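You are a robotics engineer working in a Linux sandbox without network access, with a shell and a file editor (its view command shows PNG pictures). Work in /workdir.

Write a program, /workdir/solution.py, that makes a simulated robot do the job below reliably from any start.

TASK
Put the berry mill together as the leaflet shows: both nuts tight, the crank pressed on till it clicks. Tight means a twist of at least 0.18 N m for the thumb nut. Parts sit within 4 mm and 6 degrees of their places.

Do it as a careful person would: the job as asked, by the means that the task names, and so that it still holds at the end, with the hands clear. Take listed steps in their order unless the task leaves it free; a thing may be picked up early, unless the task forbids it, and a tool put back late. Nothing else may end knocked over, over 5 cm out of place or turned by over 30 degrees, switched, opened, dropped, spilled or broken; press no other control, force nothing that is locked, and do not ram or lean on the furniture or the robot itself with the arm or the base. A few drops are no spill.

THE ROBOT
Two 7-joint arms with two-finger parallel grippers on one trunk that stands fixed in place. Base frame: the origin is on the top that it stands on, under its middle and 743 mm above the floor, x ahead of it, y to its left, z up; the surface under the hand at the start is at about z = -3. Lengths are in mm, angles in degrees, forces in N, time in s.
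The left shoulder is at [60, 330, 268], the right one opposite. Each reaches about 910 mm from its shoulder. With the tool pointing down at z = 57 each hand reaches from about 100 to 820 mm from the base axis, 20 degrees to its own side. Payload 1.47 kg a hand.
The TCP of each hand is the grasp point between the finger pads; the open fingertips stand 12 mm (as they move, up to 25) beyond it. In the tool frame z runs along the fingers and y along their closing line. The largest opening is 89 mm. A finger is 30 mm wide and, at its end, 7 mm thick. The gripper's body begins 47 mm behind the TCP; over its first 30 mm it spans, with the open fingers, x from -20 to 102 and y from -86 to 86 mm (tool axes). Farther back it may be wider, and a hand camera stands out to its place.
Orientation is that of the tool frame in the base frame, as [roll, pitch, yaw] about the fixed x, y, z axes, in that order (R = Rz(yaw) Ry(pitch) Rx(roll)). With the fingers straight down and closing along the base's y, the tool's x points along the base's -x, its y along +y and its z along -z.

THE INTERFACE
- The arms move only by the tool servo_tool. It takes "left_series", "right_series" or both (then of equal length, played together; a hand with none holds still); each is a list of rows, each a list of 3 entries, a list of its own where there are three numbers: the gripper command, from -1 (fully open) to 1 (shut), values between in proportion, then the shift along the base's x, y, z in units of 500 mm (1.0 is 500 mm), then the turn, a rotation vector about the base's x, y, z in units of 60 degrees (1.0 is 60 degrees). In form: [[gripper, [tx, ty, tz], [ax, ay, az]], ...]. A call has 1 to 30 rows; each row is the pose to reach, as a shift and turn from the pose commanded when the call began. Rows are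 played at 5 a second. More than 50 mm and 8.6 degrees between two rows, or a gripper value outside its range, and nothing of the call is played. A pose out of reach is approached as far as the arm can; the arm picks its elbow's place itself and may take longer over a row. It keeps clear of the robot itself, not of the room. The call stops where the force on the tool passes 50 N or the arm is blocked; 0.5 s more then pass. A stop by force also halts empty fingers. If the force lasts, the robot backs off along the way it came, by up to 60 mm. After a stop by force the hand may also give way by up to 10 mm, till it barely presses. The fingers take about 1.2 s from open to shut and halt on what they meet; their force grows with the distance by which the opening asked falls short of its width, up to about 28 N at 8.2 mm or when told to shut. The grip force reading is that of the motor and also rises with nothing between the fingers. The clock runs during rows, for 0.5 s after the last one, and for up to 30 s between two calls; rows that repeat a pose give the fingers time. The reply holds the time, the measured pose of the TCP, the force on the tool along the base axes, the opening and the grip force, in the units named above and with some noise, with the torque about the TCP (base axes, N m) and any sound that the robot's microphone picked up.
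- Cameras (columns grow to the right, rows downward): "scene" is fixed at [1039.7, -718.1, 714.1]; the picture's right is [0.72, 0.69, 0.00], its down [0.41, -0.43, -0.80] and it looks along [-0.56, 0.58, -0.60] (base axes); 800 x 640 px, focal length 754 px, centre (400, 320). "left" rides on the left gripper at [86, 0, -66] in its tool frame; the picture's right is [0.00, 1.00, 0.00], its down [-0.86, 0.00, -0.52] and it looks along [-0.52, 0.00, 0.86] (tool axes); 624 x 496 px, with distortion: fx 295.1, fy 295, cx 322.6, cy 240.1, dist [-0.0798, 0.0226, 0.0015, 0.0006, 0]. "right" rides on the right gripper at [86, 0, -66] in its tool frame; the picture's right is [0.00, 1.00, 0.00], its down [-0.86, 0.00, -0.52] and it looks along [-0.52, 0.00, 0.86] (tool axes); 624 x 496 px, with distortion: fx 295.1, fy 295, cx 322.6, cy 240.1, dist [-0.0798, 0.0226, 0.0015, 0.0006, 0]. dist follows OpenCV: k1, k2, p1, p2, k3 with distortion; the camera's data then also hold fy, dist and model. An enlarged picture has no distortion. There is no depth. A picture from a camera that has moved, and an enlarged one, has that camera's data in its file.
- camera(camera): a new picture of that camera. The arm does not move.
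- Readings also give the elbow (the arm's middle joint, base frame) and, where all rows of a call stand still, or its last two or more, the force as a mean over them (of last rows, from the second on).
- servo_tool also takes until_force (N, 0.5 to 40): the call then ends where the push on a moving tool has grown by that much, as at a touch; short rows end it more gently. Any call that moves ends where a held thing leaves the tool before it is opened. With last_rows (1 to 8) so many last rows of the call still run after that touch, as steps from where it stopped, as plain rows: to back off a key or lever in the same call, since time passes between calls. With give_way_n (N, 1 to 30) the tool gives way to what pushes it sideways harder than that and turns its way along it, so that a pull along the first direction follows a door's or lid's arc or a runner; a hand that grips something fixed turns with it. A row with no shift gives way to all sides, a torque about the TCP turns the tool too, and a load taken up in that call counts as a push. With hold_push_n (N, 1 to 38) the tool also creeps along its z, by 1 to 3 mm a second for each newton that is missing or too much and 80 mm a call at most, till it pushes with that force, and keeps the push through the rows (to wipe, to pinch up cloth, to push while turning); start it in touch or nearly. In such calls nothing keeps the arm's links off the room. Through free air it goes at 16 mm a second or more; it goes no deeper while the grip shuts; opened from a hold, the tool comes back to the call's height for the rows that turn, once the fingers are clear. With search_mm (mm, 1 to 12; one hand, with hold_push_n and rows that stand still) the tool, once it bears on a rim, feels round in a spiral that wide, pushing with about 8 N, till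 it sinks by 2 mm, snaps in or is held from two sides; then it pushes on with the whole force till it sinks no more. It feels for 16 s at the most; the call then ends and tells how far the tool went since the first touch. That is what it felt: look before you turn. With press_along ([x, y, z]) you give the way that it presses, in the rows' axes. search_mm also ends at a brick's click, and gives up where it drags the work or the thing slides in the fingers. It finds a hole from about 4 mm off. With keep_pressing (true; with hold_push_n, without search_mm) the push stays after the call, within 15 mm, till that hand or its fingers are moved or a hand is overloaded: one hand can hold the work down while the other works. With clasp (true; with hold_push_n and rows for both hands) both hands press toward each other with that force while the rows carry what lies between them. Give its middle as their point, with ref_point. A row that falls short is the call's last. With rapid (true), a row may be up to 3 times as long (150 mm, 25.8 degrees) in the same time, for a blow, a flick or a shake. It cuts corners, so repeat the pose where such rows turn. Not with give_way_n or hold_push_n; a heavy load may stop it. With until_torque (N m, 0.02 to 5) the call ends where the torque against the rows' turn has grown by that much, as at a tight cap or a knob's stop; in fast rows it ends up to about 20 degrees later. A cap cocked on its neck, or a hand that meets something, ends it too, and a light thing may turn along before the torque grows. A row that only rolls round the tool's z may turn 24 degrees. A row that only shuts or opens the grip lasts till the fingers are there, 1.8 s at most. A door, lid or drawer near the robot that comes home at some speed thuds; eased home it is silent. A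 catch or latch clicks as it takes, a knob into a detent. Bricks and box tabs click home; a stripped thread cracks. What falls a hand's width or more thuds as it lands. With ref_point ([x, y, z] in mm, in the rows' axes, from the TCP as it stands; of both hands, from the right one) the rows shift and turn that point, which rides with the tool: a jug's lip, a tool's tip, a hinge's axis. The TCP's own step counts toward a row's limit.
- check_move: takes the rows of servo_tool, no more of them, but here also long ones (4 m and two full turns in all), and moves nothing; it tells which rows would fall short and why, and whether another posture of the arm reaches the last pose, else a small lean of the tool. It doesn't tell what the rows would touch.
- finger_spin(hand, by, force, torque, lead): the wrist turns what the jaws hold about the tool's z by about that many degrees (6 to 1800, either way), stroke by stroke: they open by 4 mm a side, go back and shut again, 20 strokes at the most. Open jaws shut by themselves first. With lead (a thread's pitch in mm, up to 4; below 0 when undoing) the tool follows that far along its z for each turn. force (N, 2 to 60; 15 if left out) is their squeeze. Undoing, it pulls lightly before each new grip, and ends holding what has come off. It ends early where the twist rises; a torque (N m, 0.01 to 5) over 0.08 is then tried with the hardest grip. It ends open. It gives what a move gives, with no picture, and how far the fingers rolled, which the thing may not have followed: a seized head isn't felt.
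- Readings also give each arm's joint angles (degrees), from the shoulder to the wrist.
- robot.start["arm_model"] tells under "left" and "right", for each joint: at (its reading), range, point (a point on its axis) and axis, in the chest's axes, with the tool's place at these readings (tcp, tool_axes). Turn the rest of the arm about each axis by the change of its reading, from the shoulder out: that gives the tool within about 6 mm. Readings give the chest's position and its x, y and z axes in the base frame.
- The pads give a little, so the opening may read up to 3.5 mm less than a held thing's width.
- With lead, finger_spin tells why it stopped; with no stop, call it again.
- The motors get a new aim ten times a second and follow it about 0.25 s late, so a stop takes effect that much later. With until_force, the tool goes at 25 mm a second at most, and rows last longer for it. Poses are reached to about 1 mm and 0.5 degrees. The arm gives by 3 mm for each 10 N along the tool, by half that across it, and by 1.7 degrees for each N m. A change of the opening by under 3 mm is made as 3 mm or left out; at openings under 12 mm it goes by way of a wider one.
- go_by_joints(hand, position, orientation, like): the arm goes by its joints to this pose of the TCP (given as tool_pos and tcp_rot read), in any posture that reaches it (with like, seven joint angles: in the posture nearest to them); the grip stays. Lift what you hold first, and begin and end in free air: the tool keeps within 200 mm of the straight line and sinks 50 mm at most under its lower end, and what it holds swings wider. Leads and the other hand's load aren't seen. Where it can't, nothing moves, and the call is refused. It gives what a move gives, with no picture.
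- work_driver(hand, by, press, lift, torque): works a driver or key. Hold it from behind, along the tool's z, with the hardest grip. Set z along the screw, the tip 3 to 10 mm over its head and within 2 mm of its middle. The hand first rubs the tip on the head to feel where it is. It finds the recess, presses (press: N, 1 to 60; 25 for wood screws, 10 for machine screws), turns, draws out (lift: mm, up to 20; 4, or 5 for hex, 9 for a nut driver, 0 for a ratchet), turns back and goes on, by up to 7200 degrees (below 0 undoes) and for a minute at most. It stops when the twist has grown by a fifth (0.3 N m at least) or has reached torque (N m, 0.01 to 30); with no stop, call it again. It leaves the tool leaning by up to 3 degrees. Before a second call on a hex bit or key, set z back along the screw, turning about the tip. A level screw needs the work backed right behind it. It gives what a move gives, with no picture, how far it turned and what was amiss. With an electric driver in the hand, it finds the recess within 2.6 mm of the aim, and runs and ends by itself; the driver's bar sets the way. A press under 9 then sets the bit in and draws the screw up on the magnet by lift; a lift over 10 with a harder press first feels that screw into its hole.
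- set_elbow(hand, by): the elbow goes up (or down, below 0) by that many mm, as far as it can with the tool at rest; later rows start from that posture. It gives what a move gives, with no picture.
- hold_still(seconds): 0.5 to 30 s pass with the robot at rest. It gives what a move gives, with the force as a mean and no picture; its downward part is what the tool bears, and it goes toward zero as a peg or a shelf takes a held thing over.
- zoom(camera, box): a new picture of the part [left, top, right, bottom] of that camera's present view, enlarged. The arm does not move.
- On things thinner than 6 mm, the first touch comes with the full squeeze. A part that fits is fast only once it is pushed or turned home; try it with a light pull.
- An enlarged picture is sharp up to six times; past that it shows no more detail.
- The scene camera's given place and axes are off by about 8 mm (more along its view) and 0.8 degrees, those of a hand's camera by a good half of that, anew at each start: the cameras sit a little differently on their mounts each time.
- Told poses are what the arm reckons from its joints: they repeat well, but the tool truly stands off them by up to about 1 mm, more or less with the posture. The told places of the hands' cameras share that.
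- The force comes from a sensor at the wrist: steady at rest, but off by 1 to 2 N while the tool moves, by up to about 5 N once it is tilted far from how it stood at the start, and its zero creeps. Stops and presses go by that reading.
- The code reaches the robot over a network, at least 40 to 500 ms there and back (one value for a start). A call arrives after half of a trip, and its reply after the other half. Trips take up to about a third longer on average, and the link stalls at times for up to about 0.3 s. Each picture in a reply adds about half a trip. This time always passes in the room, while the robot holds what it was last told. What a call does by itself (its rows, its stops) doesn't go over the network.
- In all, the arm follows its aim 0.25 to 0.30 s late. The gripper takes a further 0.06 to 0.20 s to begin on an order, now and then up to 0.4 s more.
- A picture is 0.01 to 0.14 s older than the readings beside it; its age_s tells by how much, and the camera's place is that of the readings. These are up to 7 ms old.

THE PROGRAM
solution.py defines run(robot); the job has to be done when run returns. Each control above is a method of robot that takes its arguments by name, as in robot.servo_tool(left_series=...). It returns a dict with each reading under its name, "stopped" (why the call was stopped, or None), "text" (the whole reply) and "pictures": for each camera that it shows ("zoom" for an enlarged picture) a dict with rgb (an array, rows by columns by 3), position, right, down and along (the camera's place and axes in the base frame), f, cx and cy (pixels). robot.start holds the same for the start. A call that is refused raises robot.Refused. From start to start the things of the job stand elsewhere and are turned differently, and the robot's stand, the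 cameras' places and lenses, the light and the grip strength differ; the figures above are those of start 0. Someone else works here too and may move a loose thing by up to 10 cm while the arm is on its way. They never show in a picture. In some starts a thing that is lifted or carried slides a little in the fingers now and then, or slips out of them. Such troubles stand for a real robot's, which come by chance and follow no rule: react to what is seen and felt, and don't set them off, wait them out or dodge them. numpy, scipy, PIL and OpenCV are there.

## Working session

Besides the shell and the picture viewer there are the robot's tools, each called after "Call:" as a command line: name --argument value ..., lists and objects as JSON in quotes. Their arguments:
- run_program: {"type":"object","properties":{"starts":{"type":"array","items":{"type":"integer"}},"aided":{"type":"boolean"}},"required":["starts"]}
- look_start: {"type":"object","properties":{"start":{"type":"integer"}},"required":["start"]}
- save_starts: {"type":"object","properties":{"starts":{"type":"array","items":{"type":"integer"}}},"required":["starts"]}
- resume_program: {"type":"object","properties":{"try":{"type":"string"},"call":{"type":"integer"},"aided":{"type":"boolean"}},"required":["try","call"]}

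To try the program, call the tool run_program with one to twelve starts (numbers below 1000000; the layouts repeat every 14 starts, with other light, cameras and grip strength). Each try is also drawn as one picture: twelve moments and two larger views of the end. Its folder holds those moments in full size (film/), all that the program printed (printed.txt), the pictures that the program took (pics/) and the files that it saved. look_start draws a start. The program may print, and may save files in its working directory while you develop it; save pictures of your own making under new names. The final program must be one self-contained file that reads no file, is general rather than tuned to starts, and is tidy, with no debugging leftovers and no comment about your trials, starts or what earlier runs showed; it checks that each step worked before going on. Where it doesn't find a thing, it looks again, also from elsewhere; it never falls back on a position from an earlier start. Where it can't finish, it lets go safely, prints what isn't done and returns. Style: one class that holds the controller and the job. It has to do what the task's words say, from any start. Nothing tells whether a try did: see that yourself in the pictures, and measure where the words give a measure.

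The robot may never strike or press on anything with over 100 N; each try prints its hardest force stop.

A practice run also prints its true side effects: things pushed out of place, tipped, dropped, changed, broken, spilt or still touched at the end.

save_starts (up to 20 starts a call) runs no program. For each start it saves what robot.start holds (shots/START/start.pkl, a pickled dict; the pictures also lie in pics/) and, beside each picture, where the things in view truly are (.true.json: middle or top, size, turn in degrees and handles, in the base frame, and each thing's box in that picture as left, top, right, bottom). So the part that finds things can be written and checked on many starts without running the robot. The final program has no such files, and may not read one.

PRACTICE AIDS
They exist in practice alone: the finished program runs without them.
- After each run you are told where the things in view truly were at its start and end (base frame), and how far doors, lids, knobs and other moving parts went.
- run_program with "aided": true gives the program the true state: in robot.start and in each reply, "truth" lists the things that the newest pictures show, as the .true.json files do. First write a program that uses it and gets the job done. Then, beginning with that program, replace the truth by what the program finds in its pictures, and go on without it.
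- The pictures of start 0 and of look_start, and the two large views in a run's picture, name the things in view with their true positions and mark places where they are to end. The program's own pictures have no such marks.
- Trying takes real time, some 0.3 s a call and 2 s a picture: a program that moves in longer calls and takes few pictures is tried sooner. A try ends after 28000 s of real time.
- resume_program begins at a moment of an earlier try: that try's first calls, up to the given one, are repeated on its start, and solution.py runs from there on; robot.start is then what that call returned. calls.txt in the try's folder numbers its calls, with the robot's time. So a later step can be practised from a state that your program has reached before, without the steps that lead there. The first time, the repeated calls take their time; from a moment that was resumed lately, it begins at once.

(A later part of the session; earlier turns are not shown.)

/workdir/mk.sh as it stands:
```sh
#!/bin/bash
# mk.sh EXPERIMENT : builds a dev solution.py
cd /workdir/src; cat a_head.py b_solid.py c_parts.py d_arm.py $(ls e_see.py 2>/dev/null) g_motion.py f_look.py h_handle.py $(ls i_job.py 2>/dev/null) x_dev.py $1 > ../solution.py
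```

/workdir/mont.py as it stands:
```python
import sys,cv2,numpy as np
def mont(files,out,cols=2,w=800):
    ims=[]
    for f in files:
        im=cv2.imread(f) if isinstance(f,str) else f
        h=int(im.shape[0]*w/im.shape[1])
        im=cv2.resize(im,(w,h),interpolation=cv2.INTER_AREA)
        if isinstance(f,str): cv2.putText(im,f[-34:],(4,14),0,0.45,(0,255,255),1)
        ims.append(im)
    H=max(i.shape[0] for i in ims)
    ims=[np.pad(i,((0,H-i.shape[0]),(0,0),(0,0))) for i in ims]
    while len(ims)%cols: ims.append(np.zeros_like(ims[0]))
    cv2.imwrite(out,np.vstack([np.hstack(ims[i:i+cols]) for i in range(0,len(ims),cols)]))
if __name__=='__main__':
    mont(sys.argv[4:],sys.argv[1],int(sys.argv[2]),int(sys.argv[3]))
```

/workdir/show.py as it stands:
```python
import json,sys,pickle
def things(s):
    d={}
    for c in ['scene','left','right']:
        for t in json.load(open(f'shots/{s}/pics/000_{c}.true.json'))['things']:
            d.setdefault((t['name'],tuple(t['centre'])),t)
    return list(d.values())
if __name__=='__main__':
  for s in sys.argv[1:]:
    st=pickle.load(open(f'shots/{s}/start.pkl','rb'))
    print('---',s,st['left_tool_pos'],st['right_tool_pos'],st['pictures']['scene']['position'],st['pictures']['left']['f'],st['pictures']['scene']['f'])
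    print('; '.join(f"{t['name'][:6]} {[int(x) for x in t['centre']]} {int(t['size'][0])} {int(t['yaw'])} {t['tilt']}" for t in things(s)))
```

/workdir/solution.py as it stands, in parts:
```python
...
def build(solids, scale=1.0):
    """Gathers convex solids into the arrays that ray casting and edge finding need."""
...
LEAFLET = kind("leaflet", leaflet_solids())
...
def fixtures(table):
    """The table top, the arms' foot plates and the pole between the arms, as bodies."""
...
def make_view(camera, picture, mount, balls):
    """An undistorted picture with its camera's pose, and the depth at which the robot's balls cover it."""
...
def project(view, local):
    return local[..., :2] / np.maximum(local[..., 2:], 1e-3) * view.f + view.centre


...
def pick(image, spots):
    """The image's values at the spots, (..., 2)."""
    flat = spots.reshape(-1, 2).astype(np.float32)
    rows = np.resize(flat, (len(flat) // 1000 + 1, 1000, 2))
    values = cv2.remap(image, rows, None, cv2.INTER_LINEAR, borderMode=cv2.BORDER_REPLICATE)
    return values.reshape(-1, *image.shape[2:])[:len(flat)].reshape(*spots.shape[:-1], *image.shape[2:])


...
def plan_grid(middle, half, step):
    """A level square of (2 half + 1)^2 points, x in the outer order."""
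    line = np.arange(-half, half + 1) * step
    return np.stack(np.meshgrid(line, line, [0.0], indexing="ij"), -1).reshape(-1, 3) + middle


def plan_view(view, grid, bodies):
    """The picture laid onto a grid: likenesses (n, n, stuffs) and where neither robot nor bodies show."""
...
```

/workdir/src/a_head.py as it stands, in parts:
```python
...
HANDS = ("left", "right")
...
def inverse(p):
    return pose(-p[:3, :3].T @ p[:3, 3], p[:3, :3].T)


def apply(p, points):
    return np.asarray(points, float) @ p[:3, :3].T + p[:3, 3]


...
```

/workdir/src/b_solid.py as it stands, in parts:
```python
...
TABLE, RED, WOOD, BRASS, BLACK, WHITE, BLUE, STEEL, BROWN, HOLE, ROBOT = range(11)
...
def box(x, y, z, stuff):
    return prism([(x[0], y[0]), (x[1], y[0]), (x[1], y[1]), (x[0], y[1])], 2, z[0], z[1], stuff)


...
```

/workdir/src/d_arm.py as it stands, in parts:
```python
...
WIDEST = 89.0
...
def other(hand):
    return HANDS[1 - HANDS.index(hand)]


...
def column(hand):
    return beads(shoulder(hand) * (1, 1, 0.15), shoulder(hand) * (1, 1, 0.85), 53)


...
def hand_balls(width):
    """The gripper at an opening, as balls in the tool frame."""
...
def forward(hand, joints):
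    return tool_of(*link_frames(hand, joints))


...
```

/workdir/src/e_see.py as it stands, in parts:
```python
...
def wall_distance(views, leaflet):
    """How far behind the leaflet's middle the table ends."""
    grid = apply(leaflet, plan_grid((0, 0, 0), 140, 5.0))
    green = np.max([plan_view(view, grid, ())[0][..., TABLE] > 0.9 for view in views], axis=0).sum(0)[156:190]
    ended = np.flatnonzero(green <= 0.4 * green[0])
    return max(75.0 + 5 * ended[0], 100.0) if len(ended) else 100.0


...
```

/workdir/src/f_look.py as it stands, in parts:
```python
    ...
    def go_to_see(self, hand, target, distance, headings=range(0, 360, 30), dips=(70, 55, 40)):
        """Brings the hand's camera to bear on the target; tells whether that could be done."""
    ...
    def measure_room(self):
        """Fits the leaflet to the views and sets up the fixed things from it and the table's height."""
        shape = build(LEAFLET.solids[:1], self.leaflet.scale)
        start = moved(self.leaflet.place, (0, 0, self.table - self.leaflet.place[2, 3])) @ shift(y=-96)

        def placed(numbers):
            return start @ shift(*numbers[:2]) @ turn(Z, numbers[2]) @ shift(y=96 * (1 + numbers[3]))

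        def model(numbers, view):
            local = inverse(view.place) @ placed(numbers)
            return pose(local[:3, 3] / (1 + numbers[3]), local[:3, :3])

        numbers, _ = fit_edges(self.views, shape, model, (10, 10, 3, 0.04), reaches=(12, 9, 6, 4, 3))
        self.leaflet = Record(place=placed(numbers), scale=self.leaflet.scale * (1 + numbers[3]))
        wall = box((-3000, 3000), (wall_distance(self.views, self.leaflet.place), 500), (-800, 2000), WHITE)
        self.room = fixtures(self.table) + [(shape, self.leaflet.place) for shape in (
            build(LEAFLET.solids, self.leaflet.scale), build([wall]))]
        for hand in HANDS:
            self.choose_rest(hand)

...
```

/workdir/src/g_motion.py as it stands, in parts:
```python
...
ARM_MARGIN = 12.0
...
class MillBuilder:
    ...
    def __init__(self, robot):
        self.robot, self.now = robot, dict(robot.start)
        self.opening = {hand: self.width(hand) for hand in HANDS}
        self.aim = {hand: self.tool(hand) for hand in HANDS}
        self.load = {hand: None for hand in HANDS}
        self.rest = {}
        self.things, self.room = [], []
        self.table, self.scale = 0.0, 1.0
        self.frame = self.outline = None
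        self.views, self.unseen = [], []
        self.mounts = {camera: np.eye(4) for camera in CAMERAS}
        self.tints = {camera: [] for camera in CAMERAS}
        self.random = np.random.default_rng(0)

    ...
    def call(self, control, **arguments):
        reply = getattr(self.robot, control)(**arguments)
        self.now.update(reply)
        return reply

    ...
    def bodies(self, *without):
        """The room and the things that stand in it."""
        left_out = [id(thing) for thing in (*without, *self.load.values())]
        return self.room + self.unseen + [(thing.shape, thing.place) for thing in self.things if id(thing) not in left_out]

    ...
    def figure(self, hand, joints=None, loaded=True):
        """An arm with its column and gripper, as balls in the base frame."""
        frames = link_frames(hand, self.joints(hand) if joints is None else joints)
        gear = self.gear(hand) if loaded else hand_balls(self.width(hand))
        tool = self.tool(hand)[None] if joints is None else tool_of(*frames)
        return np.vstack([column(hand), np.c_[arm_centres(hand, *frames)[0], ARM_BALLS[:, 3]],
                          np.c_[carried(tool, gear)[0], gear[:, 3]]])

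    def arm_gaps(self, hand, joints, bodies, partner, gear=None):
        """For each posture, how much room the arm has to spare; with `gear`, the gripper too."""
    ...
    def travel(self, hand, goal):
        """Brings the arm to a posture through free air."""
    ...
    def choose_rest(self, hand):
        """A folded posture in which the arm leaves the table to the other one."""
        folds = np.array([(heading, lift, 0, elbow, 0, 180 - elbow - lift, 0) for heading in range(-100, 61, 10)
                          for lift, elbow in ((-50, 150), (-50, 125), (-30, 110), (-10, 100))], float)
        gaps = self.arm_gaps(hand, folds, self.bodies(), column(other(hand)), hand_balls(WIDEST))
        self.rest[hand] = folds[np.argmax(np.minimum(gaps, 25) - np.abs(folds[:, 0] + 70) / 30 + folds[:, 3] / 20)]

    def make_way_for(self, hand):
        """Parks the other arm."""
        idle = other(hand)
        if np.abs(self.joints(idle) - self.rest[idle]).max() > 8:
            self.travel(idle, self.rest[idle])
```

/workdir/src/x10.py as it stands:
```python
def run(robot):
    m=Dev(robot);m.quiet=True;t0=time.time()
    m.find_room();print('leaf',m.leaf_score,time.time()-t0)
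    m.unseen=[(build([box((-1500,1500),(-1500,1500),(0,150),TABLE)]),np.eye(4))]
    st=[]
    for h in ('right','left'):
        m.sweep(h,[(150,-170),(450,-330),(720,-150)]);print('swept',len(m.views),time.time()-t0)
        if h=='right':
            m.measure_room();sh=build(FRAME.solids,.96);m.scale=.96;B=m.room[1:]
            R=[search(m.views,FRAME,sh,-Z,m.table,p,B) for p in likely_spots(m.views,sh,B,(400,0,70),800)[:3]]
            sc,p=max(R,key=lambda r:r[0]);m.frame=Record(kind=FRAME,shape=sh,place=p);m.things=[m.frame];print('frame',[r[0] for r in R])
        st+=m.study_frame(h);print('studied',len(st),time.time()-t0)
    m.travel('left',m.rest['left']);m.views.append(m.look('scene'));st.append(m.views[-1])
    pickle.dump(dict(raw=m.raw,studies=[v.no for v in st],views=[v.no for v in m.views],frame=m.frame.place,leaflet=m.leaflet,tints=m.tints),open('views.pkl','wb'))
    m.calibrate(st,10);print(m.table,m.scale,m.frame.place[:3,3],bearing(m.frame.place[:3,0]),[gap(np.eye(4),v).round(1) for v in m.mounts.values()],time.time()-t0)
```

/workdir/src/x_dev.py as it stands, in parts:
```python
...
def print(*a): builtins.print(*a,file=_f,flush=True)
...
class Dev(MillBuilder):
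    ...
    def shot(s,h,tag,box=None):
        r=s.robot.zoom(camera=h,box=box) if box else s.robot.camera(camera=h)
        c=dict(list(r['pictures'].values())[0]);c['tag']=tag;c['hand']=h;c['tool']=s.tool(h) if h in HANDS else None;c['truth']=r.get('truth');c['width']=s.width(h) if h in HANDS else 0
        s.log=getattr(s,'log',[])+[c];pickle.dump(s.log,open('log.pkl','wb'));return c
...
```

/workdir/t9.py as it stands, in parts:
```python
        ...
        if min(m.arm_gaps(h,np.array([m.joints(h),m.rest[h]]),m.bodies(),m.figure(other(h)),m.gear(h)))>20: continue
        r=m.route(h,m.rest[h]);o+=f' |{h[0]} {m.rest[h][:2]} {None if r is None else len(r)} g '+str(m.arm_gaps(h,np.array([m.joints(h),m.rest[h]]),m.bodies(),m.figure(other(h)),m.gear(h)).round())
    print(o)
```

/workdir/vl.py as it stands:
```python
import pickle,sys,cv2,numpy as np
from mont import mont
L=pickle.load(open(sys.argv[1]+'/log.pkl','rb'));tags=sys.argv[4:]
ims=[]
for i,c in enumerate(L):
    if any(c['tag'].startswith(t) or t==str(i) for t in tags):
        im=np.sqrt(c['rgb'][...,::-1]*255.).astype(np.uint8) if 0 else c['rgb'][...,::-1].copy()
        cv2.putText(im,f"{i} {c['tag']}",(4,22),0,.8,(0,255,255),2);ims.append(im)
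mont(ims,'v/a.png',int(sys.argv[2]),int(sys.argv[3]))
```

View /workdir/start0/pics/000_scene.png

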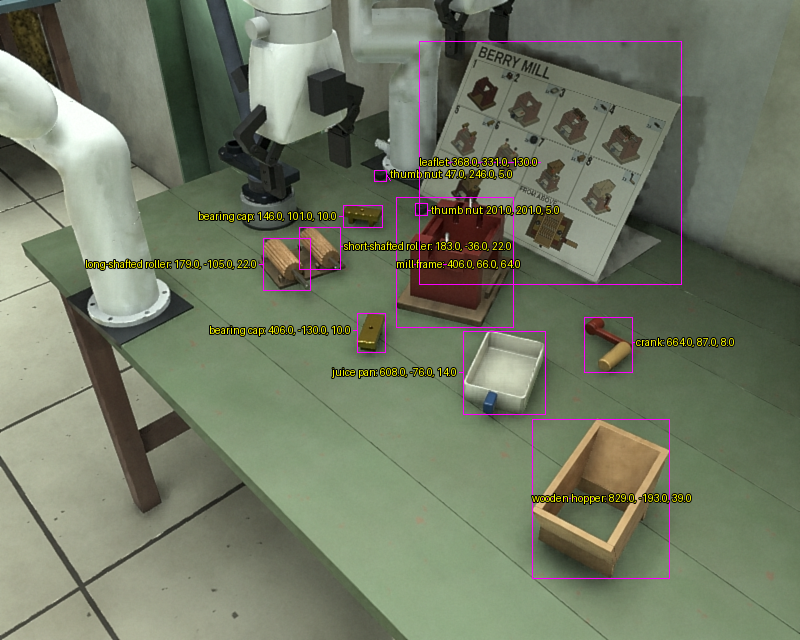

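```bash
cd /workdir && ./mk.sh x10.py && python3 show.py 0 1 2 3 4 5 6 7 8 9 10 11 12 13 | grep -v '^---' | sed 's/ 0;/;/g' | cut -c1-520
```

```text
mill f [406, 66, 64] 188 -68; juice  [608, -76, 14] 85 23; long-s [179, -105, 22] 36 -105 90; short- [183, -36, 22] 36 -105 90; bearin [406, -130, 10] 26 32; bearin [146, 101, 10] 26 -63; wooden [829, -193, 39] 86 -172; thumb  [47, 246, 5] 24 -119; thumb  [201, 201, 5] 24 113; crank [664, 87, 8] 81 -1 90; leafle [368, 331, 130] 420 -4 0
mill f [244, 314, 67] 190 -94; juice  [155, 69, 16] 86 -151; long-s [355, 517, 25] 36 -163 90; short- [417, 551, 25] 36 -163 90; bearin [401, 161, 13] 27 166; bearin [106, 477, 13] 27 139; wooden [286, -164, 42] 87 142; thumb  [515, 546, 7] 25 -178; thumb  [399, 259, 7] 25 128; crank [546, 14, 10] 82 -108 90; roller [382, 540, 9] 95 -73; leafle [636, 297, 125] 398 -89 0
mill f [482, -92, 63] 199 94; juice  [342, 125, 10] 89 -15; long-s [755, 60, 19] 38 53 90; short- [723, -6, 19] 38 53 90; bearin [668, -223, 6] 28 8; bearin [749, -132, 6] 28 136; wooden [136, 7, 37] 91 175; thumb  [649, -309, 1] 26 115; thumb  [676, -134, 1] 26 77; crank [270, -92, 4] 85 169 90; leafle [535, -443, 118] 396 175 0
mill f [427, 68, 59] 189 50; juice  [138, 161, 9] 85 24; long-s [545, 431, 18] 36 154 90; short- [612, 414, 18] 36 154 90; bearin [553, 212, 5] 27 30; bearin [313, 350, 5] 27 -37; wooden [95, -130, 35] 87 -169; thumb  [571, 563, 0] 25 -45; thumb  [689, 211, 0] 25 -51; crank [229, -34, 3] 81 -125 90; roller [580, 430, 2] 95 -116 0
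mill f [390, -177, 69] 196 30; juice  [418, -416, 16] 88 -27; long-s [140, -88, 25] 37 -114 90; short- [155, -17, 25] 37 -114 90; bearin [317, 168, 13] 27 -113; bearin [271, -2, 13] 27 38; wooden [565, -656, 43] 90 -133; thumb  [292, 54, 7] 26 -59; thumb  [218, 144, 7] 26 -16; crank [511, -287, 10] 84 -54 90; leafle [648, -6, 129] 412 -45; roller [140, -51, 9] 98 -24 0
mill f [481, 83, 67] 199 -165; juice  [638, -198, 14] 90 61; long-s [237, -124, 23] 38 -78 90; short- [207, -57, 23] 38 -78 90; bearin [474, -147, 10] 28 -91; bearin [211, 90, 10] 28 61; wooden [900, 121, 41] 92 -137; thumb  [424, 221, 5] 26 -57; thumb  [280, 162, 5] 26 53; crank [695, 223, 8] 86 5 90; leafle [411, 362, 134] 435 2; roller [215, -94, 7] 100 12 0
mill f [319, 249, 61] 197 177; juice  [176, -64, 8] 89 -81; long-s [215, 503, 17] 37 167 90; short- [288, 501, 17] 37 167 90; bearin [552, 439, 4] 28 -122; bearin [101, 147, 4] 28 -169; wooden [427, -263, 35] 91 88; thumb  [312, 390, -1] 26 -174; thumb  [410, 447, -1] 26 15; crank [383, -45, 1] 85 -59 90; leafle [568, 132, 131] 445 -87; roller [251, 509, 0] 99 -103 0
mill f [404, 14, 68] 196 46; juice  [272, 144, 15] 88 46; long-s [508, 390, 25] 37 130 90; short- [564, 345, 25] 37 130 90; bearin [347, 199, 12] 27 49; bearin [292, 366, 12] 27 59; wooden [139, -83, 42] 90 -51; thumb  [519, 106, 6] 25 -15; thumb  [682, 445, 6] 25 26; crank [273, -129, 9] 84 -141 90; leafle [593, -99, 135] 433 -137; roller [540, 373, 8] 98 -140 0
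mill f [491, -247, 66] 189 8; juice  [603, -43, 15] 85 129; long-s [277, -122, 24] 36 -84 90; short- [255, -56, 24] 36 -84 90; bearin [412, -42, 12] 27 -56; bearin [189, 75, 12] 27 18; wooden [912, -210, 41] 87 -112; thumb  [329, -276, 6] 25 -137; thumb  [540, 95, 6] 25 21; crank [851, -69, 9] 81 -6 90; leafle [613, 232, 127] 407 -7; roller [259, -91, 8] 95 6 0
mill f [157, -66, 65] 190 -108; juice  [372, -201, 15] 85 122; long-s [189, 137, 24] 36 -164 90; short- [251, 169, 24] 36 -164 90; bearin [337, 155, 11] 27 -19; bearin [429, 63, 11] 27 -158; wooden [189, -540, 41] 87 178; thumb  [489, -35, 6] 25 18; thumb  [270, -113, 6] 25 98; crank [256, -379, 9] 82 -74 90; leafle [620, -234, 131] 421 -107 0
mill f [149, 70, 62] 185 106; juice  [369, -387, 13] 83 -92; long-s [198, 307, 21] 35 -163 90; short- [258, 341, 21] 35 -163 90; bearin [379, 247, 9] 26 -2; bearin [448, 198, 9] 26 -134; wooden [474, 23, 38] 85 -51; thumb  [524, 258, 4] 24 -58; thumb  [379, 579, 4] 24 138; crank [402, -217, 7] 79 -107 90; leafle [682, 114, 124] 405 -83; roller [224, 330, 6] 92 -73 0
mill f [522, -68, 65] 185 170; juice  [556, -291, 16] 83 22; long-s [220, -71, 25] 35 -101 90; short- [219, -3, 25] 35 -101 90; bearin [129, 129, 12] 26 151; bearin [260, 133, 12] 26 110; wooden [845, -253, 41] 85 143; thumb  [506, 92, 7] 24 -141; thumb  [310, -235, 7] 24 -121; crank [730, -113, 10] 80 17 90; roller [213, -38, 9] 93 -11; leafle [536, 246, 130] 413 -21 0
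mill f [355, -199, 62] 190 -85; juice  [469, -398, 12] 85 -15; long-s [122, -81, 21] 36 -158 90; short- [180, -41, 21] 36 -158 90; bearin [23, 148, 8] 27 -62; bearin [320, 16, 8] 27 -128; wooden [604, -566, 38] 87 -135; thumb  [276, 97, 3] 25 -115; thumb  [363, 49, 3] 25 78; crank [693, -88, 5] 82 -60 90; leafle [505, 165, 128] 420 -39; roller [147, -55, 5] 95 -68 0
mill f [502, -193, 62] 200 142; juice  [733, -144, 9] 90 -28; long-s [174, -41, 18] 38 -134 90; short- [213, 22, 18] 38 -134 90; bearin [444, 21, 5] 28 -66; bearin [132, 190, 5] 28 105; wooden [913, -158, 36] 92 -163; thumb  [592, 73, -1] 26 -53; thumb  [366, 7, -1] 26 44; crank [722, 21, 2] 86 1 90; leafle [559, 248, 120] 408 -18; roller [187, -6, 1] 100 -44 0
```

```bash
cd /workdir && python3 - <<'E'
import re
p='src/f_look.py';s=open(p).read()
s=s.replace("""        wall = box((-3000, 3000), (wall_distance(self.views, self.leaflet.place), 500), (-800, 2000), WHITE)
""","""        taken_up = (apply(inverse(self.leaflet.place), self.first_figure[:, :3])[:, 1] + self.first_figure[:, 3]).max()
        behind = max(wall_distance(self.views, self.leaflet.place), taken_up + ARM_MARGIN)
        wall = box((-3000, 3000), (behind, 900), (-800, 2000), WHITE)
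""")
open(p,'w').write(s)
p='src/g_motion.py';s=open(p).read()
s=s.replace("""        self.rest = {}
""","""        self.rest, self.first_figure = {}, np.vstack([self.figure(hand) for hand in HANDS])
""")
open(p,'w').write(s)
E
./mk.sh x10.py; export OMP_NUM_THREADS=1 OPENBLAS_NUM_THREADS=1; (python3 t9.py 0 14 28 42 5 8 > o1.txt &  python3 t9.py 22 56 2 11 13 12 > o2.txt; wait); cat o1.txt o2.txt
```

```text
0 sc 5.6 wall 150 1.05 1.00 [-39.  54.] -0.5
14 sc 5.1 wall 140 1.04 1.00 [-13.  78.] -1.0
28 sc 6.6 wall 139 1.02 1.00 [-7. -6.] 0.3 |l [  0. -50.] 3 g [-0. 28.]
42 sc 7.3 wall 150 1.00 1.00 [ -6. -11.] 2.7 |l [  0. -50.] 3 g [-0. 28.]
5 sc 7.1 wall 129 1.02 1.04 [-4.  1.] -0.5 |l [-10. -50.] 3 g [-0. 26.]
8 sc 7.6 wall 110 0.97 0.97 [34.  8.] -0.4 |l [ 60. -10.] 3 g [13. -4.]
22 sc 5.9 wall 146 0.96 0.97 [ 1. -7.] 0.9 |l [ 60. -10.] 3 g [-0.  5.]
56 sc 7.0 wall 141 1.02 1.00 [-6.  4.] 2.7 |l [  0. -50.] 3 g [ 0. 28.]
2 sc 7.4 wall 130 0.98 0.94 [-11.  -4.] 0.7
11 sc 7.6 wall 175 0.99 0.98 [ 8. 18.] 0.5
13 sc 6.7 wall 165 0.99 0.97 [-9. -0.] 1.8
12 sc 5.8 wall 155 0.96 1.00 [ 1. -2.] 1.5
```

```bash
cd /workdir && python3 - <<'E'
p='src/g_motion.py';s=open(p).read()
a=s.index("        folds = np.array(");b=s.index("    def make_way_for")
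s=s[:a]+'''        folds = np.array([(heading, lift, 0, elbow, 0, 180 - elbow - lift, 0) for heading in range(-100, 91, 10)
                          for lift, elbow in ((-50, 150), (-50, 125), (-30, 100), (-20, 80), (-5, 60))], float)
        gaps = self.arm_gaps(hand, folds, self.bodies(), column(other(hand)), hand_balls(WIDEST))
        inward, low = np.clip(folds[:, 0] / 60 + 0.6, 0, 1), np.maximum(620 - forward(hand, folds)[:, 2, 3], 0)
        worth = np.minimum(gaps, 22) - np.abs(folds[:, 0] + 70) / 30 + folds[:, 3] / 20 - inward * low / 30
        self.rest[hand] = folds[worth.argmax()]

'''+s[b:]
open(p,'w').write(s)
p='src/x10.py';s=open(p).read()
s=s.replace("    m.travel('left',m.rest['left']);","""    h='right' if m.leaflet.place[1,3]>0 else 'left';P=apply(m.leaflet.place,(0,100,700))
    try:
        if m.go_to_see(h,P,700,range(0,360,15),(0,10,20)): m.shot(h,'wall')
    except RuntimeError as e: print(e)
    m.travel(h,m.rest[h]);m.travel('left',m.rest['left']);""")
open(p,'w').write(s)
E
./mk.sh x10.py; export OMP_NUM_THREADS=1 OPENBLAS_NUM_THREADS=1; sed -i 's/{m.rest\[h\]\[:2\]}/{m.rest[h][:4]}/' t9.py; (python3 t9.py 28 5 8 > o1.txt &  python3 t9.py 22 56 2 > o2.txt; wait); cat o1.txt o2.txt
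```

```text
28 sc 6.6 wall 139 1.02 1.00 [-7. -6.] 0.3 |l [  0. -20.   0.  80.] 3 g [-0. 28.]
5 sc 7.1 wall 129 1.02 1.04 [-4.  1.] -0.5 |l [-10. -50.   0. 125.] 3 g [-0. 26.]
8 sc 7.6 wall 110 0.97 0.97 [34.  8.] -0.4 |l [60. -5.  0. 60.] 3 g [13. 17.]
22 sc 5.9 wall 146 0.96 0.97 [ 1. -7.] 0.9 |l [60. -5.  0. 60.] 3 g [-0. 26.]
56 sc 7.0 wall 141 1.02 1.00 [-6.  4.] 2.7 |l [-10. -50.   0. 125.] 3 g [ 0. 22.]
2 sc 7.4 wall 130 0.98 0.94 [-11.  -4.] 0.7
```

Call:
run_program --starts '[0,2,3,8,9,12]'

```text
start 0: the program ran to its end; ended at 60 s after 46 calls; force stops 1, the hardest at 64 N; side effects: none; picture: runs/020_start0/film.png
truly, at the start (base frame, mm): mill frame middle [406.0, 66.0, 64.0], turned -68.0 degrees; juice pan middle [608.0, -76.0, 14.0], turned 23.0 degrees; long-shafted roller middle [179.0, -105.0, 22.0], turned -105.0 degrees; short-shafted roller middle [183.0, -36.0, 22.0], turned -105.0 degrees; bearing cap middle [406.0, -130.0, 10.0], turned 32.0 degrees; bearing cap middle [146.0, 101.0, 10.0], turned -63.0 degrees; wooden hopper middle [829.0, -193.0, 39.0], turned -172.0 degrees; thumb nut middle [47.0, 246.0, 5.0], turned -119.0 degrees; thumb nut middle [201.0, 201.0, 5.0], turned 113.0 degrees; crank middle [664.0, 87.0, 8.0], turned -1.0 degrees; leaflet middle [368.0, 331.0, 130.0], turned -4.0 degrees
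truly, at the end (base frame, mm): mill frame middle [406.0, 66.0, 64.0], turned -68.0 degrees; juice pan middle [608.0, -76.0, 14.0], turned 23.0 degrees; long-shafted roller middle [179.0, -105.0, 22.0], turned -105.0 degrees; short-shafted roller middle [183.0, -36.0, 22.0], turned -105.0 degrees; bearing cap middle [406.0, -130.0, 10.0], turned 32.0 degrees; bearing cap middle [146.0, 101.0, 10.0], turned -63.0 degrees; wooden hopper middle [829.0, -193.0, 39.0], turned -172.0 degrees; thumb nut middle [47.0, 246.0, 5.0], turned -119.0 degrees; thumb nut middle [201.0, 201.0, 5.0], turned 113.0 degrees; crank middle [664.0, 87.0, 8.0], turned -1.0 degrees; leaflet middle [368.0, 331.0, 130.0], turned -4.0 degrees

start 2: the program ran to its end; ended at 65 s after 48 calls; force stops 0; side effects: none; picture: runs/020_start2/film.png
truly, at the start (base frame, mm): mill frame middle [482.0, -92.0, 63.0], turned 94.0 degrees; juice pan middle [342.0, 125.0, 10.0], turned -15.0 degrees; long-shafted roller middle [755.0, 60.0, 19.0], turned 53.0 degrees; short-shafted roller middle [723.0, -6.0, 19.0], turned 53.0 degrees; bearing cap middle [668.0, -223.0, 6.0], turned 8.0 degrees; bearing cap middle [749.0, -132.0, 6.0], turned 136.0 degrees; wooden hopper middle [136.0, 7.0, 37.0], turned 175.0 degrees; thumb nut middle [649.0, -309.0, 1.0], turned 115.0 degrees; thumb nut middle [676.0, -134.0, 1.0], turned 77.0 degrees; crank middle [270.0, -92.0, 4.0], turned 169.0 degrees; leaflet middle [535.0, -443.0, 118.0], turned 175.0 degrees
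truly, at the end (base frame, mm): mill frame middle [482.0, -92.0, 63.0], turned 94.0 degrees; juice pan middle [342.0, 125.0, 10.0], turned -15.0 degrees; long-shafted roller middle [755.0, 60.0, 19.0], turned 53.0 degrees; short-shafted roller middle [723.0, -6.0, 19.0], turned 53.0 degrees; bearing cap middle [668.0, -223.0, 6.0], turned 8.0 degrees; bearing cap middle [749.0, -132.0, 6.0], turned 136.0 degrees; wooden hopper middle [136.0, 7.0, 37.0], turned 175.0 degrees; thumb nut middle [649.0, -309.0, 1.0], turned 115.0 degrees; thumb nut middle [676.0, -134.0, 1.0], turned 77.0 degrees; crank middle [270.0, -92.0, 4.0], turned 169.0 degrees; leaflet middle [535.0, -443.0, 118.0], turned 175.0 degrees

start 3: the program ran to its end; ended at 73 s after 50 calls; force stops 0; side effects: none; picture: runs/020_start3/film.png
truly, at the start (base frame, mm): mill frame middle [427.0, 68.0, 59.0], turned 50.0 degrees; juice pan middle [138.0, 161.0, 9.0], turned 24.0 degrees; long-shafted roller middle [545.0, 431.0, 18.0], turned 154.0 degrees; short-shafted roller middle [612.0, 414.0, 18.0], turned 154.0 degrees; bearing cap middle [553.0, 212.0, 5.0], turned 30.0 degrees; bearing cap middle [313.0, 350.0, 5.0], turned -37.0 degrees; wooden hopper middle [95.0, -130.0, 35.0], turned -169.0 degrees; thumb nut middle [571.0, 563.0, 0.0], turned -45.0 degrees; thumb nut middle [689.0, 211.0, 0.0], turned -51.0 degrees; crank middle [229.0, -34.0, 3.0], turned -125.0 degrees; roller cradle middle [580.0, 430.0, 2.0], turned -116.0 degrees
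truly, at the end (base frame, mm): mill frame middle [427.0, 68.0, 59.0], turned 50.0 degrees; juice pan middle [138.0, 161.0, 9.0], turned 24.0 degrees; long-shafted roller middle [545.0, 431.0, 18.0], turned 154.0 degrees; short-shafted roller middle [612.0, 414.0, 18.0], turned 154.0 degrees; bearing cap middle [553.0, 212.0, 5.0], turned 30.0 degrees; bearing cap middle [313.0, 350.0, 5.0], turned -37.0 degrees; wooden hopper middle [95.0, -130.0, 35.0], turned -169.0 degrees; thumb nut middle [571.0, 563.0, 0.0], turned -45.0 degrees; thumb nut middle [689.0, 211.0, 0.0], turned -51.0 degrees; crank middle [229.0, -34.0, 3.0], turned -125.0 degrees

start 8: the program ran to its end; ended at 72 s after 47 calls; force stops 0; side effects: none; picture: runs/020_start8/film.png
truly, at the start (base frame, mm): mill frame middle [491.0, -247.0, 66.0], turned 8.0 degrees; juice pan middle [603.0, -43.0, 15.0], turned 129.0 degrees; long-shafted roller middle [277.0, -122.0, 24.0], turned -84.0 degrees; short-shafted roller middle [255.0, -56.0, 24.0], turned -84.0 degrees; bearing cap middle [412.0, -42.0, 12.0], turned -56.0 degrees; bearing cap middle [189.0, 75.0, 12.0], turned 18.0 degrees; wooden hopper middle [912.0, -210.0, 41.0], turned -112.0 degrees; thumb nut middle [329.0, -276.0, 6.0], turned -137.0 degrees; thumb nut middle [540.0, 95.0, 6.0], turned 21.0 degrees; crank middle [851.0, -69.0, 9.0], turned -6.0 degrees; leaflet middle [613.0, 232.0, 127.0], turned -7.0 degrees; roller cradle middle [259.0, -91.0, 8.0], turned 6.0 degrees
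truly, at the end (base frame, mm): mill frame middle [491.0, -247.0, 66.0], turned 8.0 degrees; juice pan middle [603.0, -43.0, 15.0], turned 129.0 degrees; long-shafted roller middle [277.0, -122.0, 24.0], turned -84.0 degrees; short-shafted roller middle [255.0, -56.0, 24.0], turned -84.0 degrees; bearing cap middle [412.0, -42.0, 12.0], turned -56.0 degrees; bearing cap middle [189.0, 75.0, 12.0], turned 18.0 degrees; wooden hopper middle [912.0, -210.0, 41.0], turned -112.0 degrees; thumb nut middle [329.0, -276.0, 6.0], turned -137.0 degrees; thumb nut middle [540.0, 95.0, 6.0], turned 21.0 degrees; crank middle [851.0, -69.0, 9.0], turned -6.0 degrees

start 9: the program ran to its end; ended at 69 s after 53 calls; force stops 0; side effects: none; picture: runs/020_start9/film.png
truly, at the start (base frame, mm): mill frame middle [157.0, -66.0, 65.0], turned -108.0 degrees; juice pan middle [372.0, -201.0, 15.0], turned 122.0 degrees; long-shafted roller middle [189.0, 137.0, 24.0], turned -164.0 degrees; short-shafted roller middle [251.0, 169.0, 24.0], turned -164.0 degrees; bearing cap middle [337.0, 155.0, 11.0], turned -19.0 degrees; bearing cap middle [429.0, 63.0, 11.0], turned -158.0 degrees; wooden hopper middle [189.0, -540.0, 41.0], turned 178.0 degrees; thumb nut middle [489.0, -35.0, 6.0], turned 18.0 degrees; thumb nut middle [270.0, -113.0, 6.0], turned 98.0 degrees; crank middle [256.0, -379.0, 9.0], turned -74.0 degrees; leaflet middle [620.0, -234.0, 131.0], turned -107.0 degrees
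truly, at the end (base frame, mm): mill frame middle [157.0, -66.0, 65.0], turned -108.0 degrees; juice pan middle [372.0, -201.0, 15.0], turned 122.0 degrees; bearing cap middle [429.0, 63.0, 11.0], turned -158.0 degrees; wooden hopper middle [189.0, -540.0, 41.0], turned 178.0 degrees; thumb nut middle [489.0, -35.0, 6.0], turned 18.0 degrees; crank middle [256.0, -379.0, 9.0], turned -74.0 degrees

start 12: the program crashed; ended at 7 s after 6 calls; force stops 1, the hardest at 61 N; side effects: none; picture: runs/020_start12/film.png
truly, at the start (base frame, mm): mill frame middle [355.0, -199.0, 62.0], turned -85.0 degrees; juice pan middle [469.0, -398.0, 12.0], turned -15.0 degrees; long-shafted roller middle [122.0, -81.0, 21.0], turned -158.0 degrees; short-shafted roller middle [180.0, -41.0, 21.0], turned -158.0 degrees; bearing cap middle [23.0, 148.0, 8.0], turned -62.0 degrees; bearing cap middle [320.0, 16.0, 8.0], turned -128.0 degrees; wooden hopper middle [604.0, -566.0, 38.0], turned -135.0 degrees; thumb nut middle [276.0, 97.0, 3.0], turned -115.0 degrees; thumb nut middle [363.0, 49.0, 3.0], turned 78.0 degrees; crank middle [693.0, -88.0, 5.0], turned -60.0 degrees; leaflet middle [505.0, 165.0, 128.0], turned -39.0 degrees; roller cradle middle [147.0, -55.0, 5.0], turned -68.0 degrees
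truly, at the end (base frame, mm): mill frame middle [355.0, -199.0, 62.0], turned -85.0 degrees; juice pan middle [469.0, -398.0, 12.0], turned -15.0 degrees; long-shafted roller middle [122.0, -81.0, 21.0], turned -158.0 degrees; short-shafted roller middle [180.0, -41.0, 21.0], turned -158.0 degrees; bearing cap middle [23.0, 148.0, 8.0], turned -62.0 degrees; bearing cap middle [320.0, 16.0, 8.0], turned -128.0 degrees; wooden hopper middle [604.0, -566.0, 38.0], turned -135.0 degrees; thumb nut middle [276.0, 97.0, 3.0], turned -115.0 degrees; thumb nut middle [363.0, 49.0, 3.0], turned 78.0 degrees; crank middle [693.0, -88.0, 5.0], turned -60.0 degrees
Traceback (most recent call last):
  File "solution.py", line 1312, in run
    m.sweep(h,[(150,-170),(450,-330),(720,-150)]);print('swept',len(m.views),time.time()-t0)
    ~~~~~~~^^^^^^^^^^^^^^^^^^^^^^^^^^^^^^^^^^^^^^
  File "solution.py", line 1139, in sweep
    if self.go_to_see(hand, (x, y * SIDE[hand], self.table), 480):
       ~~~~~~~~~~~~~~^^^^^^^^^^^^^^^^^^^^^^^^^^^^^^^^^^^^^^^^^^^^
  File "solution.py", line 1092, in go_to_see
    self.make_way_for(hand)
    ~~~~~~~~~~~~~~~~~^^^^^^
  File "solution.py", line 1050, in make_way_for
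    self.travel(idle, self.rest[idle])
    ~~~~~~~~~~~^^^^^^^^^^^^^^^^^^^^^^^
  File "solution.py", line 1029, in travel
    self.swing(hand, posture)
    ~~~~~~~~~~^^^^^^^^^^^^^^^
  File "solution.py", line 1020, in swing
    raise RuntimeError(f"the {hand} arm was stopped on its way")
RuntimeError: the left arm was stopped on its way
```

View /workdir/runs/020_start12/film.png

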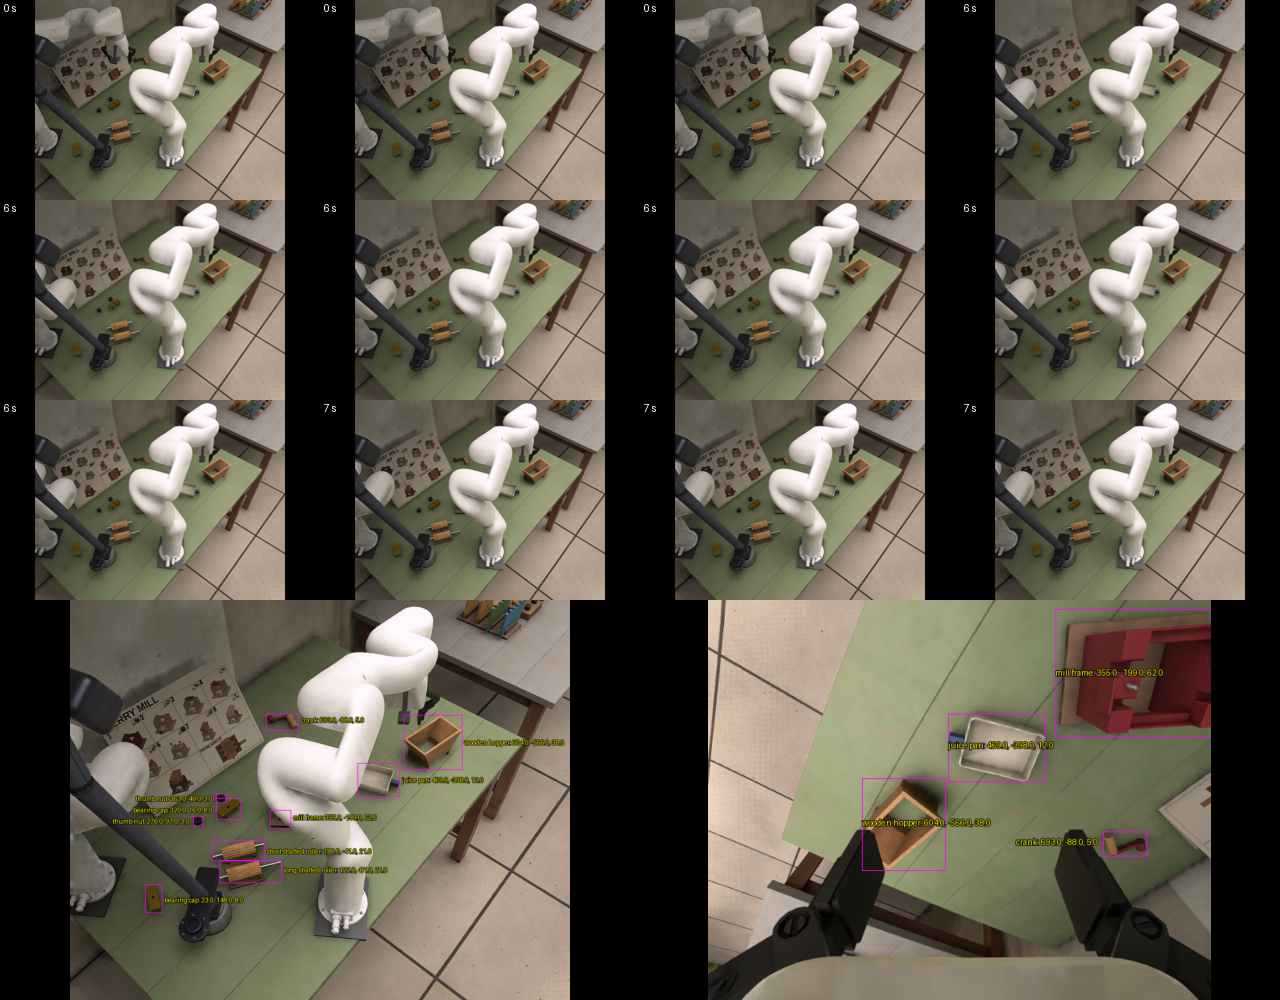

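```bash
cd /workdir && for s in 0 2 3 8 9 12; do echo "== $s"; cat runs/020_start$s/dev.txt | cut -c1-330; done; cat runs/020_start12/calls.txt | cut -c1-400; grep -n -i "stop" runs/020_start0/calls.txt | cut -c1-400
```

```text
== 0
leaf 5.514626502990723 2.4390363693237305
swept 6 12.877181053161621
frame [0.8449892040475615, 0.3746098094469538, 0.2486284570590281]
studied 4 27.86996603012085
swept 13 36.86503720283508
studied 8 50.28750133514404
the left arm was stopped on its way
-1.5903731094769527 0.9351089867329269 [406.09044447  66.0368363   -1.59037311] -67.775801532389 [array([-5.7, -0.3, -5.2,  0.9,  0. ,  0.3]), array([ 0.2,  1.5, -2.6,  0. , -0.2, -0. ]), array([ 1.5,  8.9, -7. , -1. , -0.3,  0.4])] 54.58136582374573
== 2
leaf 7.354004383087158 2.4475131034851074
swept 6 11.911539316177368
frame [0.9456948343351242, 0.4532339647476662, 0.22219583556632097]
studied 4 26.389556407928467
swept 13 34.66785430908203
studied 8 47.15914964675903
-6.395605440663682 0.9829487727857583 [481.70254977 -91.5584952   -6.39560544] 94.44592922838103 [array([ 2.4,  1.3,  7. ,  0.1, -0.2, -0.1]), array([-5.3,  1. , -3.6, -0.1, -0.1,  0.3]), array([-2.9, -6.5, -1. , -0. ,  0.2, -0.1])] 56.59896540641785
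== 3
leaf 7.44630241394043 2.512058734893799
swept 6 13.32089900970459
frame [0.9282302482950324, 0.3078508250506823, 0.23655847311429223]
studied 4 26.87155532836914
swept 13 36.974061727523804
studied 8 49.88990616798401
-7.883742875211845 0.9532197759233904 [427.1128176   69.01608269  -7.88374288] -130.50806817613812 [array([-0.3,  3.1, -1. ,  0.6, -0.2,  0.8]), array([ 0.4, -2.1,  0.7,  0.4,  0.1,  0.3]), array([ -8.4, -10.5,  -5. ,   0.4,   0. ,  -0. ])] 60.45751428604126
== 8
leaf 7.58017635345459 2.494000196456909
swept 6 10.998551607131958
frame [0.9075144506014745, 0.2979049932364719, 0.2555510023536826]
studied 4 24.934987783432007
swept 13 40.018540382385254
studied 6 49.5392107963562
2.1683900893953645 0.9474769875987814 [ 491.0815613  -247.19786916    2.16839009] 8.117947165930758 [array([-5.2,  2.6, -3.6,  0.1, -0.1, -0. ]), array([  1.9,  -0.2, -12.3,   0.4,   0.2,   0.5]), array([ -3. , -15.2,  15.9,   0.4,  -0.6,  -0.4])] 60.459519386291504
== 9
leaf 6.590245246887207 2.534109115600586
swept 6 12.1343355178833
frame [0.8780730942315823, 0.22412014305411845, 0.30698011765329514]
studied 4 26.074570178985596
swept 13 36.344139099121094
studied 8 52.086907386779785
-5.911291664479418 0.9835892010351521 [156.85765867 -66.35863921  -5.91129166] 71.7591787470246 [array([-4.6, -1.1,  3. ,  0.3, -0.2,  0.8]), array([ -2.1,  -5.1, -11.9,  -0. ,  -0.4,   0.1]), array([ -6.5,   2.8, -23.7,   0.4,   0.3,   0.9])] 60.71373152732849
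== 12
leaf 6.230683326721191 2.5299220085144043
1 0.1 s zoom
2 0.3 s zoom
3 0.5 s zoom
4 4.1 s go_by_joints
5 6.2 s go_by_joints
6 7.3 s go_by_joints
```

```bash
cd /workdir && cat > src/x11.py <<'E'
def run(robot):
    print(robot.start.get('text'))
    m=Dev(robot);m.call('hold_still',seconds=.5);m.shot('left','l');m.shot('scene','s')
E
./mk.sh x11.py; cp runs/020_start0/calls.txt /tmp/c0.txt; tail -8 /tmp/c0.txt
```

```text
39 52.9 s zoom
40 55.5 s go_by_joints
41 55.6 s zoom
42 55.9 s zoom
43 58.0 s go_by_joints
44 59.0 s go_by_joints
45 60.1 s go_by_joints
46 60.2 s zoom
```

Call:
resume_program --try "020_start12" --call 6

```text
start 12: the program ran to its end; ended at 9 s after 3 calls; force stops 1, the hardest at 61 N; side effects: none; picture: runs/021_start12/film.png
truly, at the start (base frame, mm): mill frame middle [355.0, -199.0, 62.0], turned -85.0 degrees; juice pan middle [469.0, -398.0, 12.0], turned -15.0 degrees; long-shafted roller middle [122.0, -81.0, 21.0], turned -158.0 degrees; short-shafted roller middle [180.0, -41.0, 21.0], turned -158.0 degrees; bearing cap middle [23.0, 148.0, 8.0], turned -62.0 degrees; bearing cap middle [320.0, 16.0, 8.0], turned -128.0 degrees; wooden hopper middle [604.0, -566.0, 38.0], turned -135.0 degrees; thumb nut middle [276.0, 97.0, 3.0], turned -115.0 degrees; thumb nut middle [363.0, 49.0, 3.0], turned 78.0 degrees; crank middle [693.0, -88.0, 5.0], turned -60.0 degrees; leaflet middle [505.0, 165.0, 128.0], turned -39.0 degrees; roller cradle middle [147.0, -55.0, 5.0], turned -68.0 degrees
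truly, at the end (base frame, mm): mill frame middle [355.0, -199.0, 62.0], turned -85.0 degrees; juice pan middle [469.0, -398.0, 12.0], turned -15.0 degrees; long-shafted roller middle [122.0, -81.0, 21.0], turned -158.0 degrees; short-shafted roller middle [180.0, -41.0, 21.0], turned -158.0 degrees; bearing cap middle [23.0, 148.0, 8.0], turned -62.0 degrees; bearing cap middle [320.0, 16.0, 8.0], turned -128.0 degrees; wooden hopper middle [604.0, -566.0, 38.0], turned -135.0 degrees; thumb nut middle [276.0, 97.0, 3.0], turned -115.0 degrees; thumb nut middle [363.0, 49.0, 3.0], turned 78.0 degrees; crank middle [693.0, -88.0, 5.0], turned -60.0 degrees
```

```bash
cd /workdir && cut -c1-400 runs/021_start12/dev.txt | head -30; python3 vl.py runs/021_start12 2 600 l s; ls runs/020_start0/pics | tail -5
```

```text
time_s: 7.3
left_tool_pos: [84.8, 482.4, 308.8]
left_tcp_rot: [176.2, 9.0, 61.7]
left_force: [0.2, 0.0, 0.0]
left_moment: [-0.01, 0.02, -0.02]
left_grip_width: 88.8
left_grasp_force: 0.0
left_joint angles: [-87.1, -57.2, 3.0, 144.4, 2.5, 102.5, -23.4]
left_elbow: [52.0, 112.0, 470.9]
right_tool_pos: [415.8, -437.1, 320.1]
right_tcp_rot: [180.0, 0.0, 179.9]
right_force: [-0.1, -0.1, 0.0]
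right_moment: [0.02, -0.01, -0.01]
right_grip_width: 88.8
right_grasp_force: 0.1
right_joint angles: [-55.9, -25.4, 31.5, 122.2, 13.1, 80.0, 150.8]
right_elbow: [34.9, -243.9, 552.1]
chest position: [0.0, 0.0, 267.9]
chest axes: [[1.0, 0.0, 0.0], [0.0, 1.0, 0.0], [0.0, 0.0, 1.0]]
stops so far: 1, the hardest at 61 N
stopped (left hand): the force on the tool passed its limit at 61 N (the readings are from after the stop); the commanded pose is now the measured one
hold_ {'seconds': 0.5}  r [415.8, -437.1, 320.1] [180.0, 0.0, 179.9] F [0.2, -0.2, 0.3] M [0.03, 0.04, 0.0] w 88.8 0.0 q [-56, -25, 32, 122, 13, 80, 151] ['stops so far: 1, the hardest at 61 N']
050_zoom.png
051_zoom.json
051_zoom.png
055_zoom.json
055_zoom.png
```

View /workdir/v/a.png

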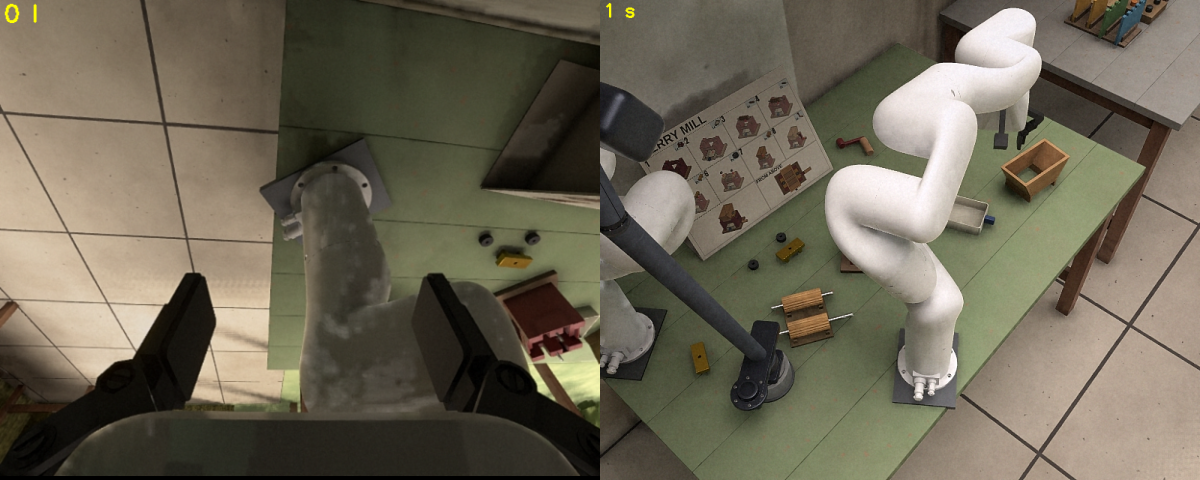

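```bash
cd /workdir && ./mk.sh x10.py && cat > t12.py <<'E'
exec(open('solution.py').read())
from mont import mont
import sys
ims=[]
def tru(raw):
    T={}
    for r in raw:
        for t in r.get('truth') or []: T[t['name'],tuple(t['centre'])]=t
    return list(T.values())
from show import things
for s in map(int,sys.argv[2:]):
    D=pickle.load(open(f'runs/{sys.argv[1]}_start{s}/views.pkl','rb'));L=D['leaflet']
    V=[make_view(r['camera'],r['picture'],np.eye(4),r['balls']) for r in D['raw'] if r['full']]
    grid=apply(L.place,plan_grid((0,0,0),200,4.));out=np.zeros((401,401,3));best=np.zeros((401,401));B=fixtures(0)[1:]+[(build(LEAFLET.solids[:1],L.scale),L.place)]
    for v,r in zip(V,[r for r in D['raw'] if r['full']]):
        v.table=np.median(D['tints'][v.camera],0);c,seen=plan_view(v,grid,B);rgb=pick(r['picture']['rgb'].astype(np.float32),project(v,apply(inverse(v.place),grid))).reshape(401,401,3)
        w=seen*(.1+c[...,0])/np.linalg.norm(grid-v.place[:3,3],axis=1).reshape(401,401);out[w>best]=rgb[w>best];best=np.maximum(best,w)
    im=np.sqrt(out.clip(0,255)*255).astype(np.uint8)[...,::-1].copy()
    for y in (100,150,200): im[::4,200+y//4]=(0,0,255)
    cv2.putText(im,f'{s} {wall_distance(V,L.place)}',(4,20),0,.6,(255,255,255),2);ims.append(im[:,80:320])
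mont(ims,'v/a.png',5,300)
E
python3 t12.py 020 0 2 3 8 9; python3 - <<'E'
import pickle,cv2,os
from mont import mont
ims=[]
for s in (0,2,3,8,9):
    p=f'/workdir/runs/020_start{s}/log.pkl'
    if os.path.exists(p): ims+= [c['rgb'][...,::-1].copy() for c in pickle.load(open(p,'rb'))]
print(len(ims))
if ims: mont(ims,'/workdir/v/b.png',4,380)
E
```

```text
4
```

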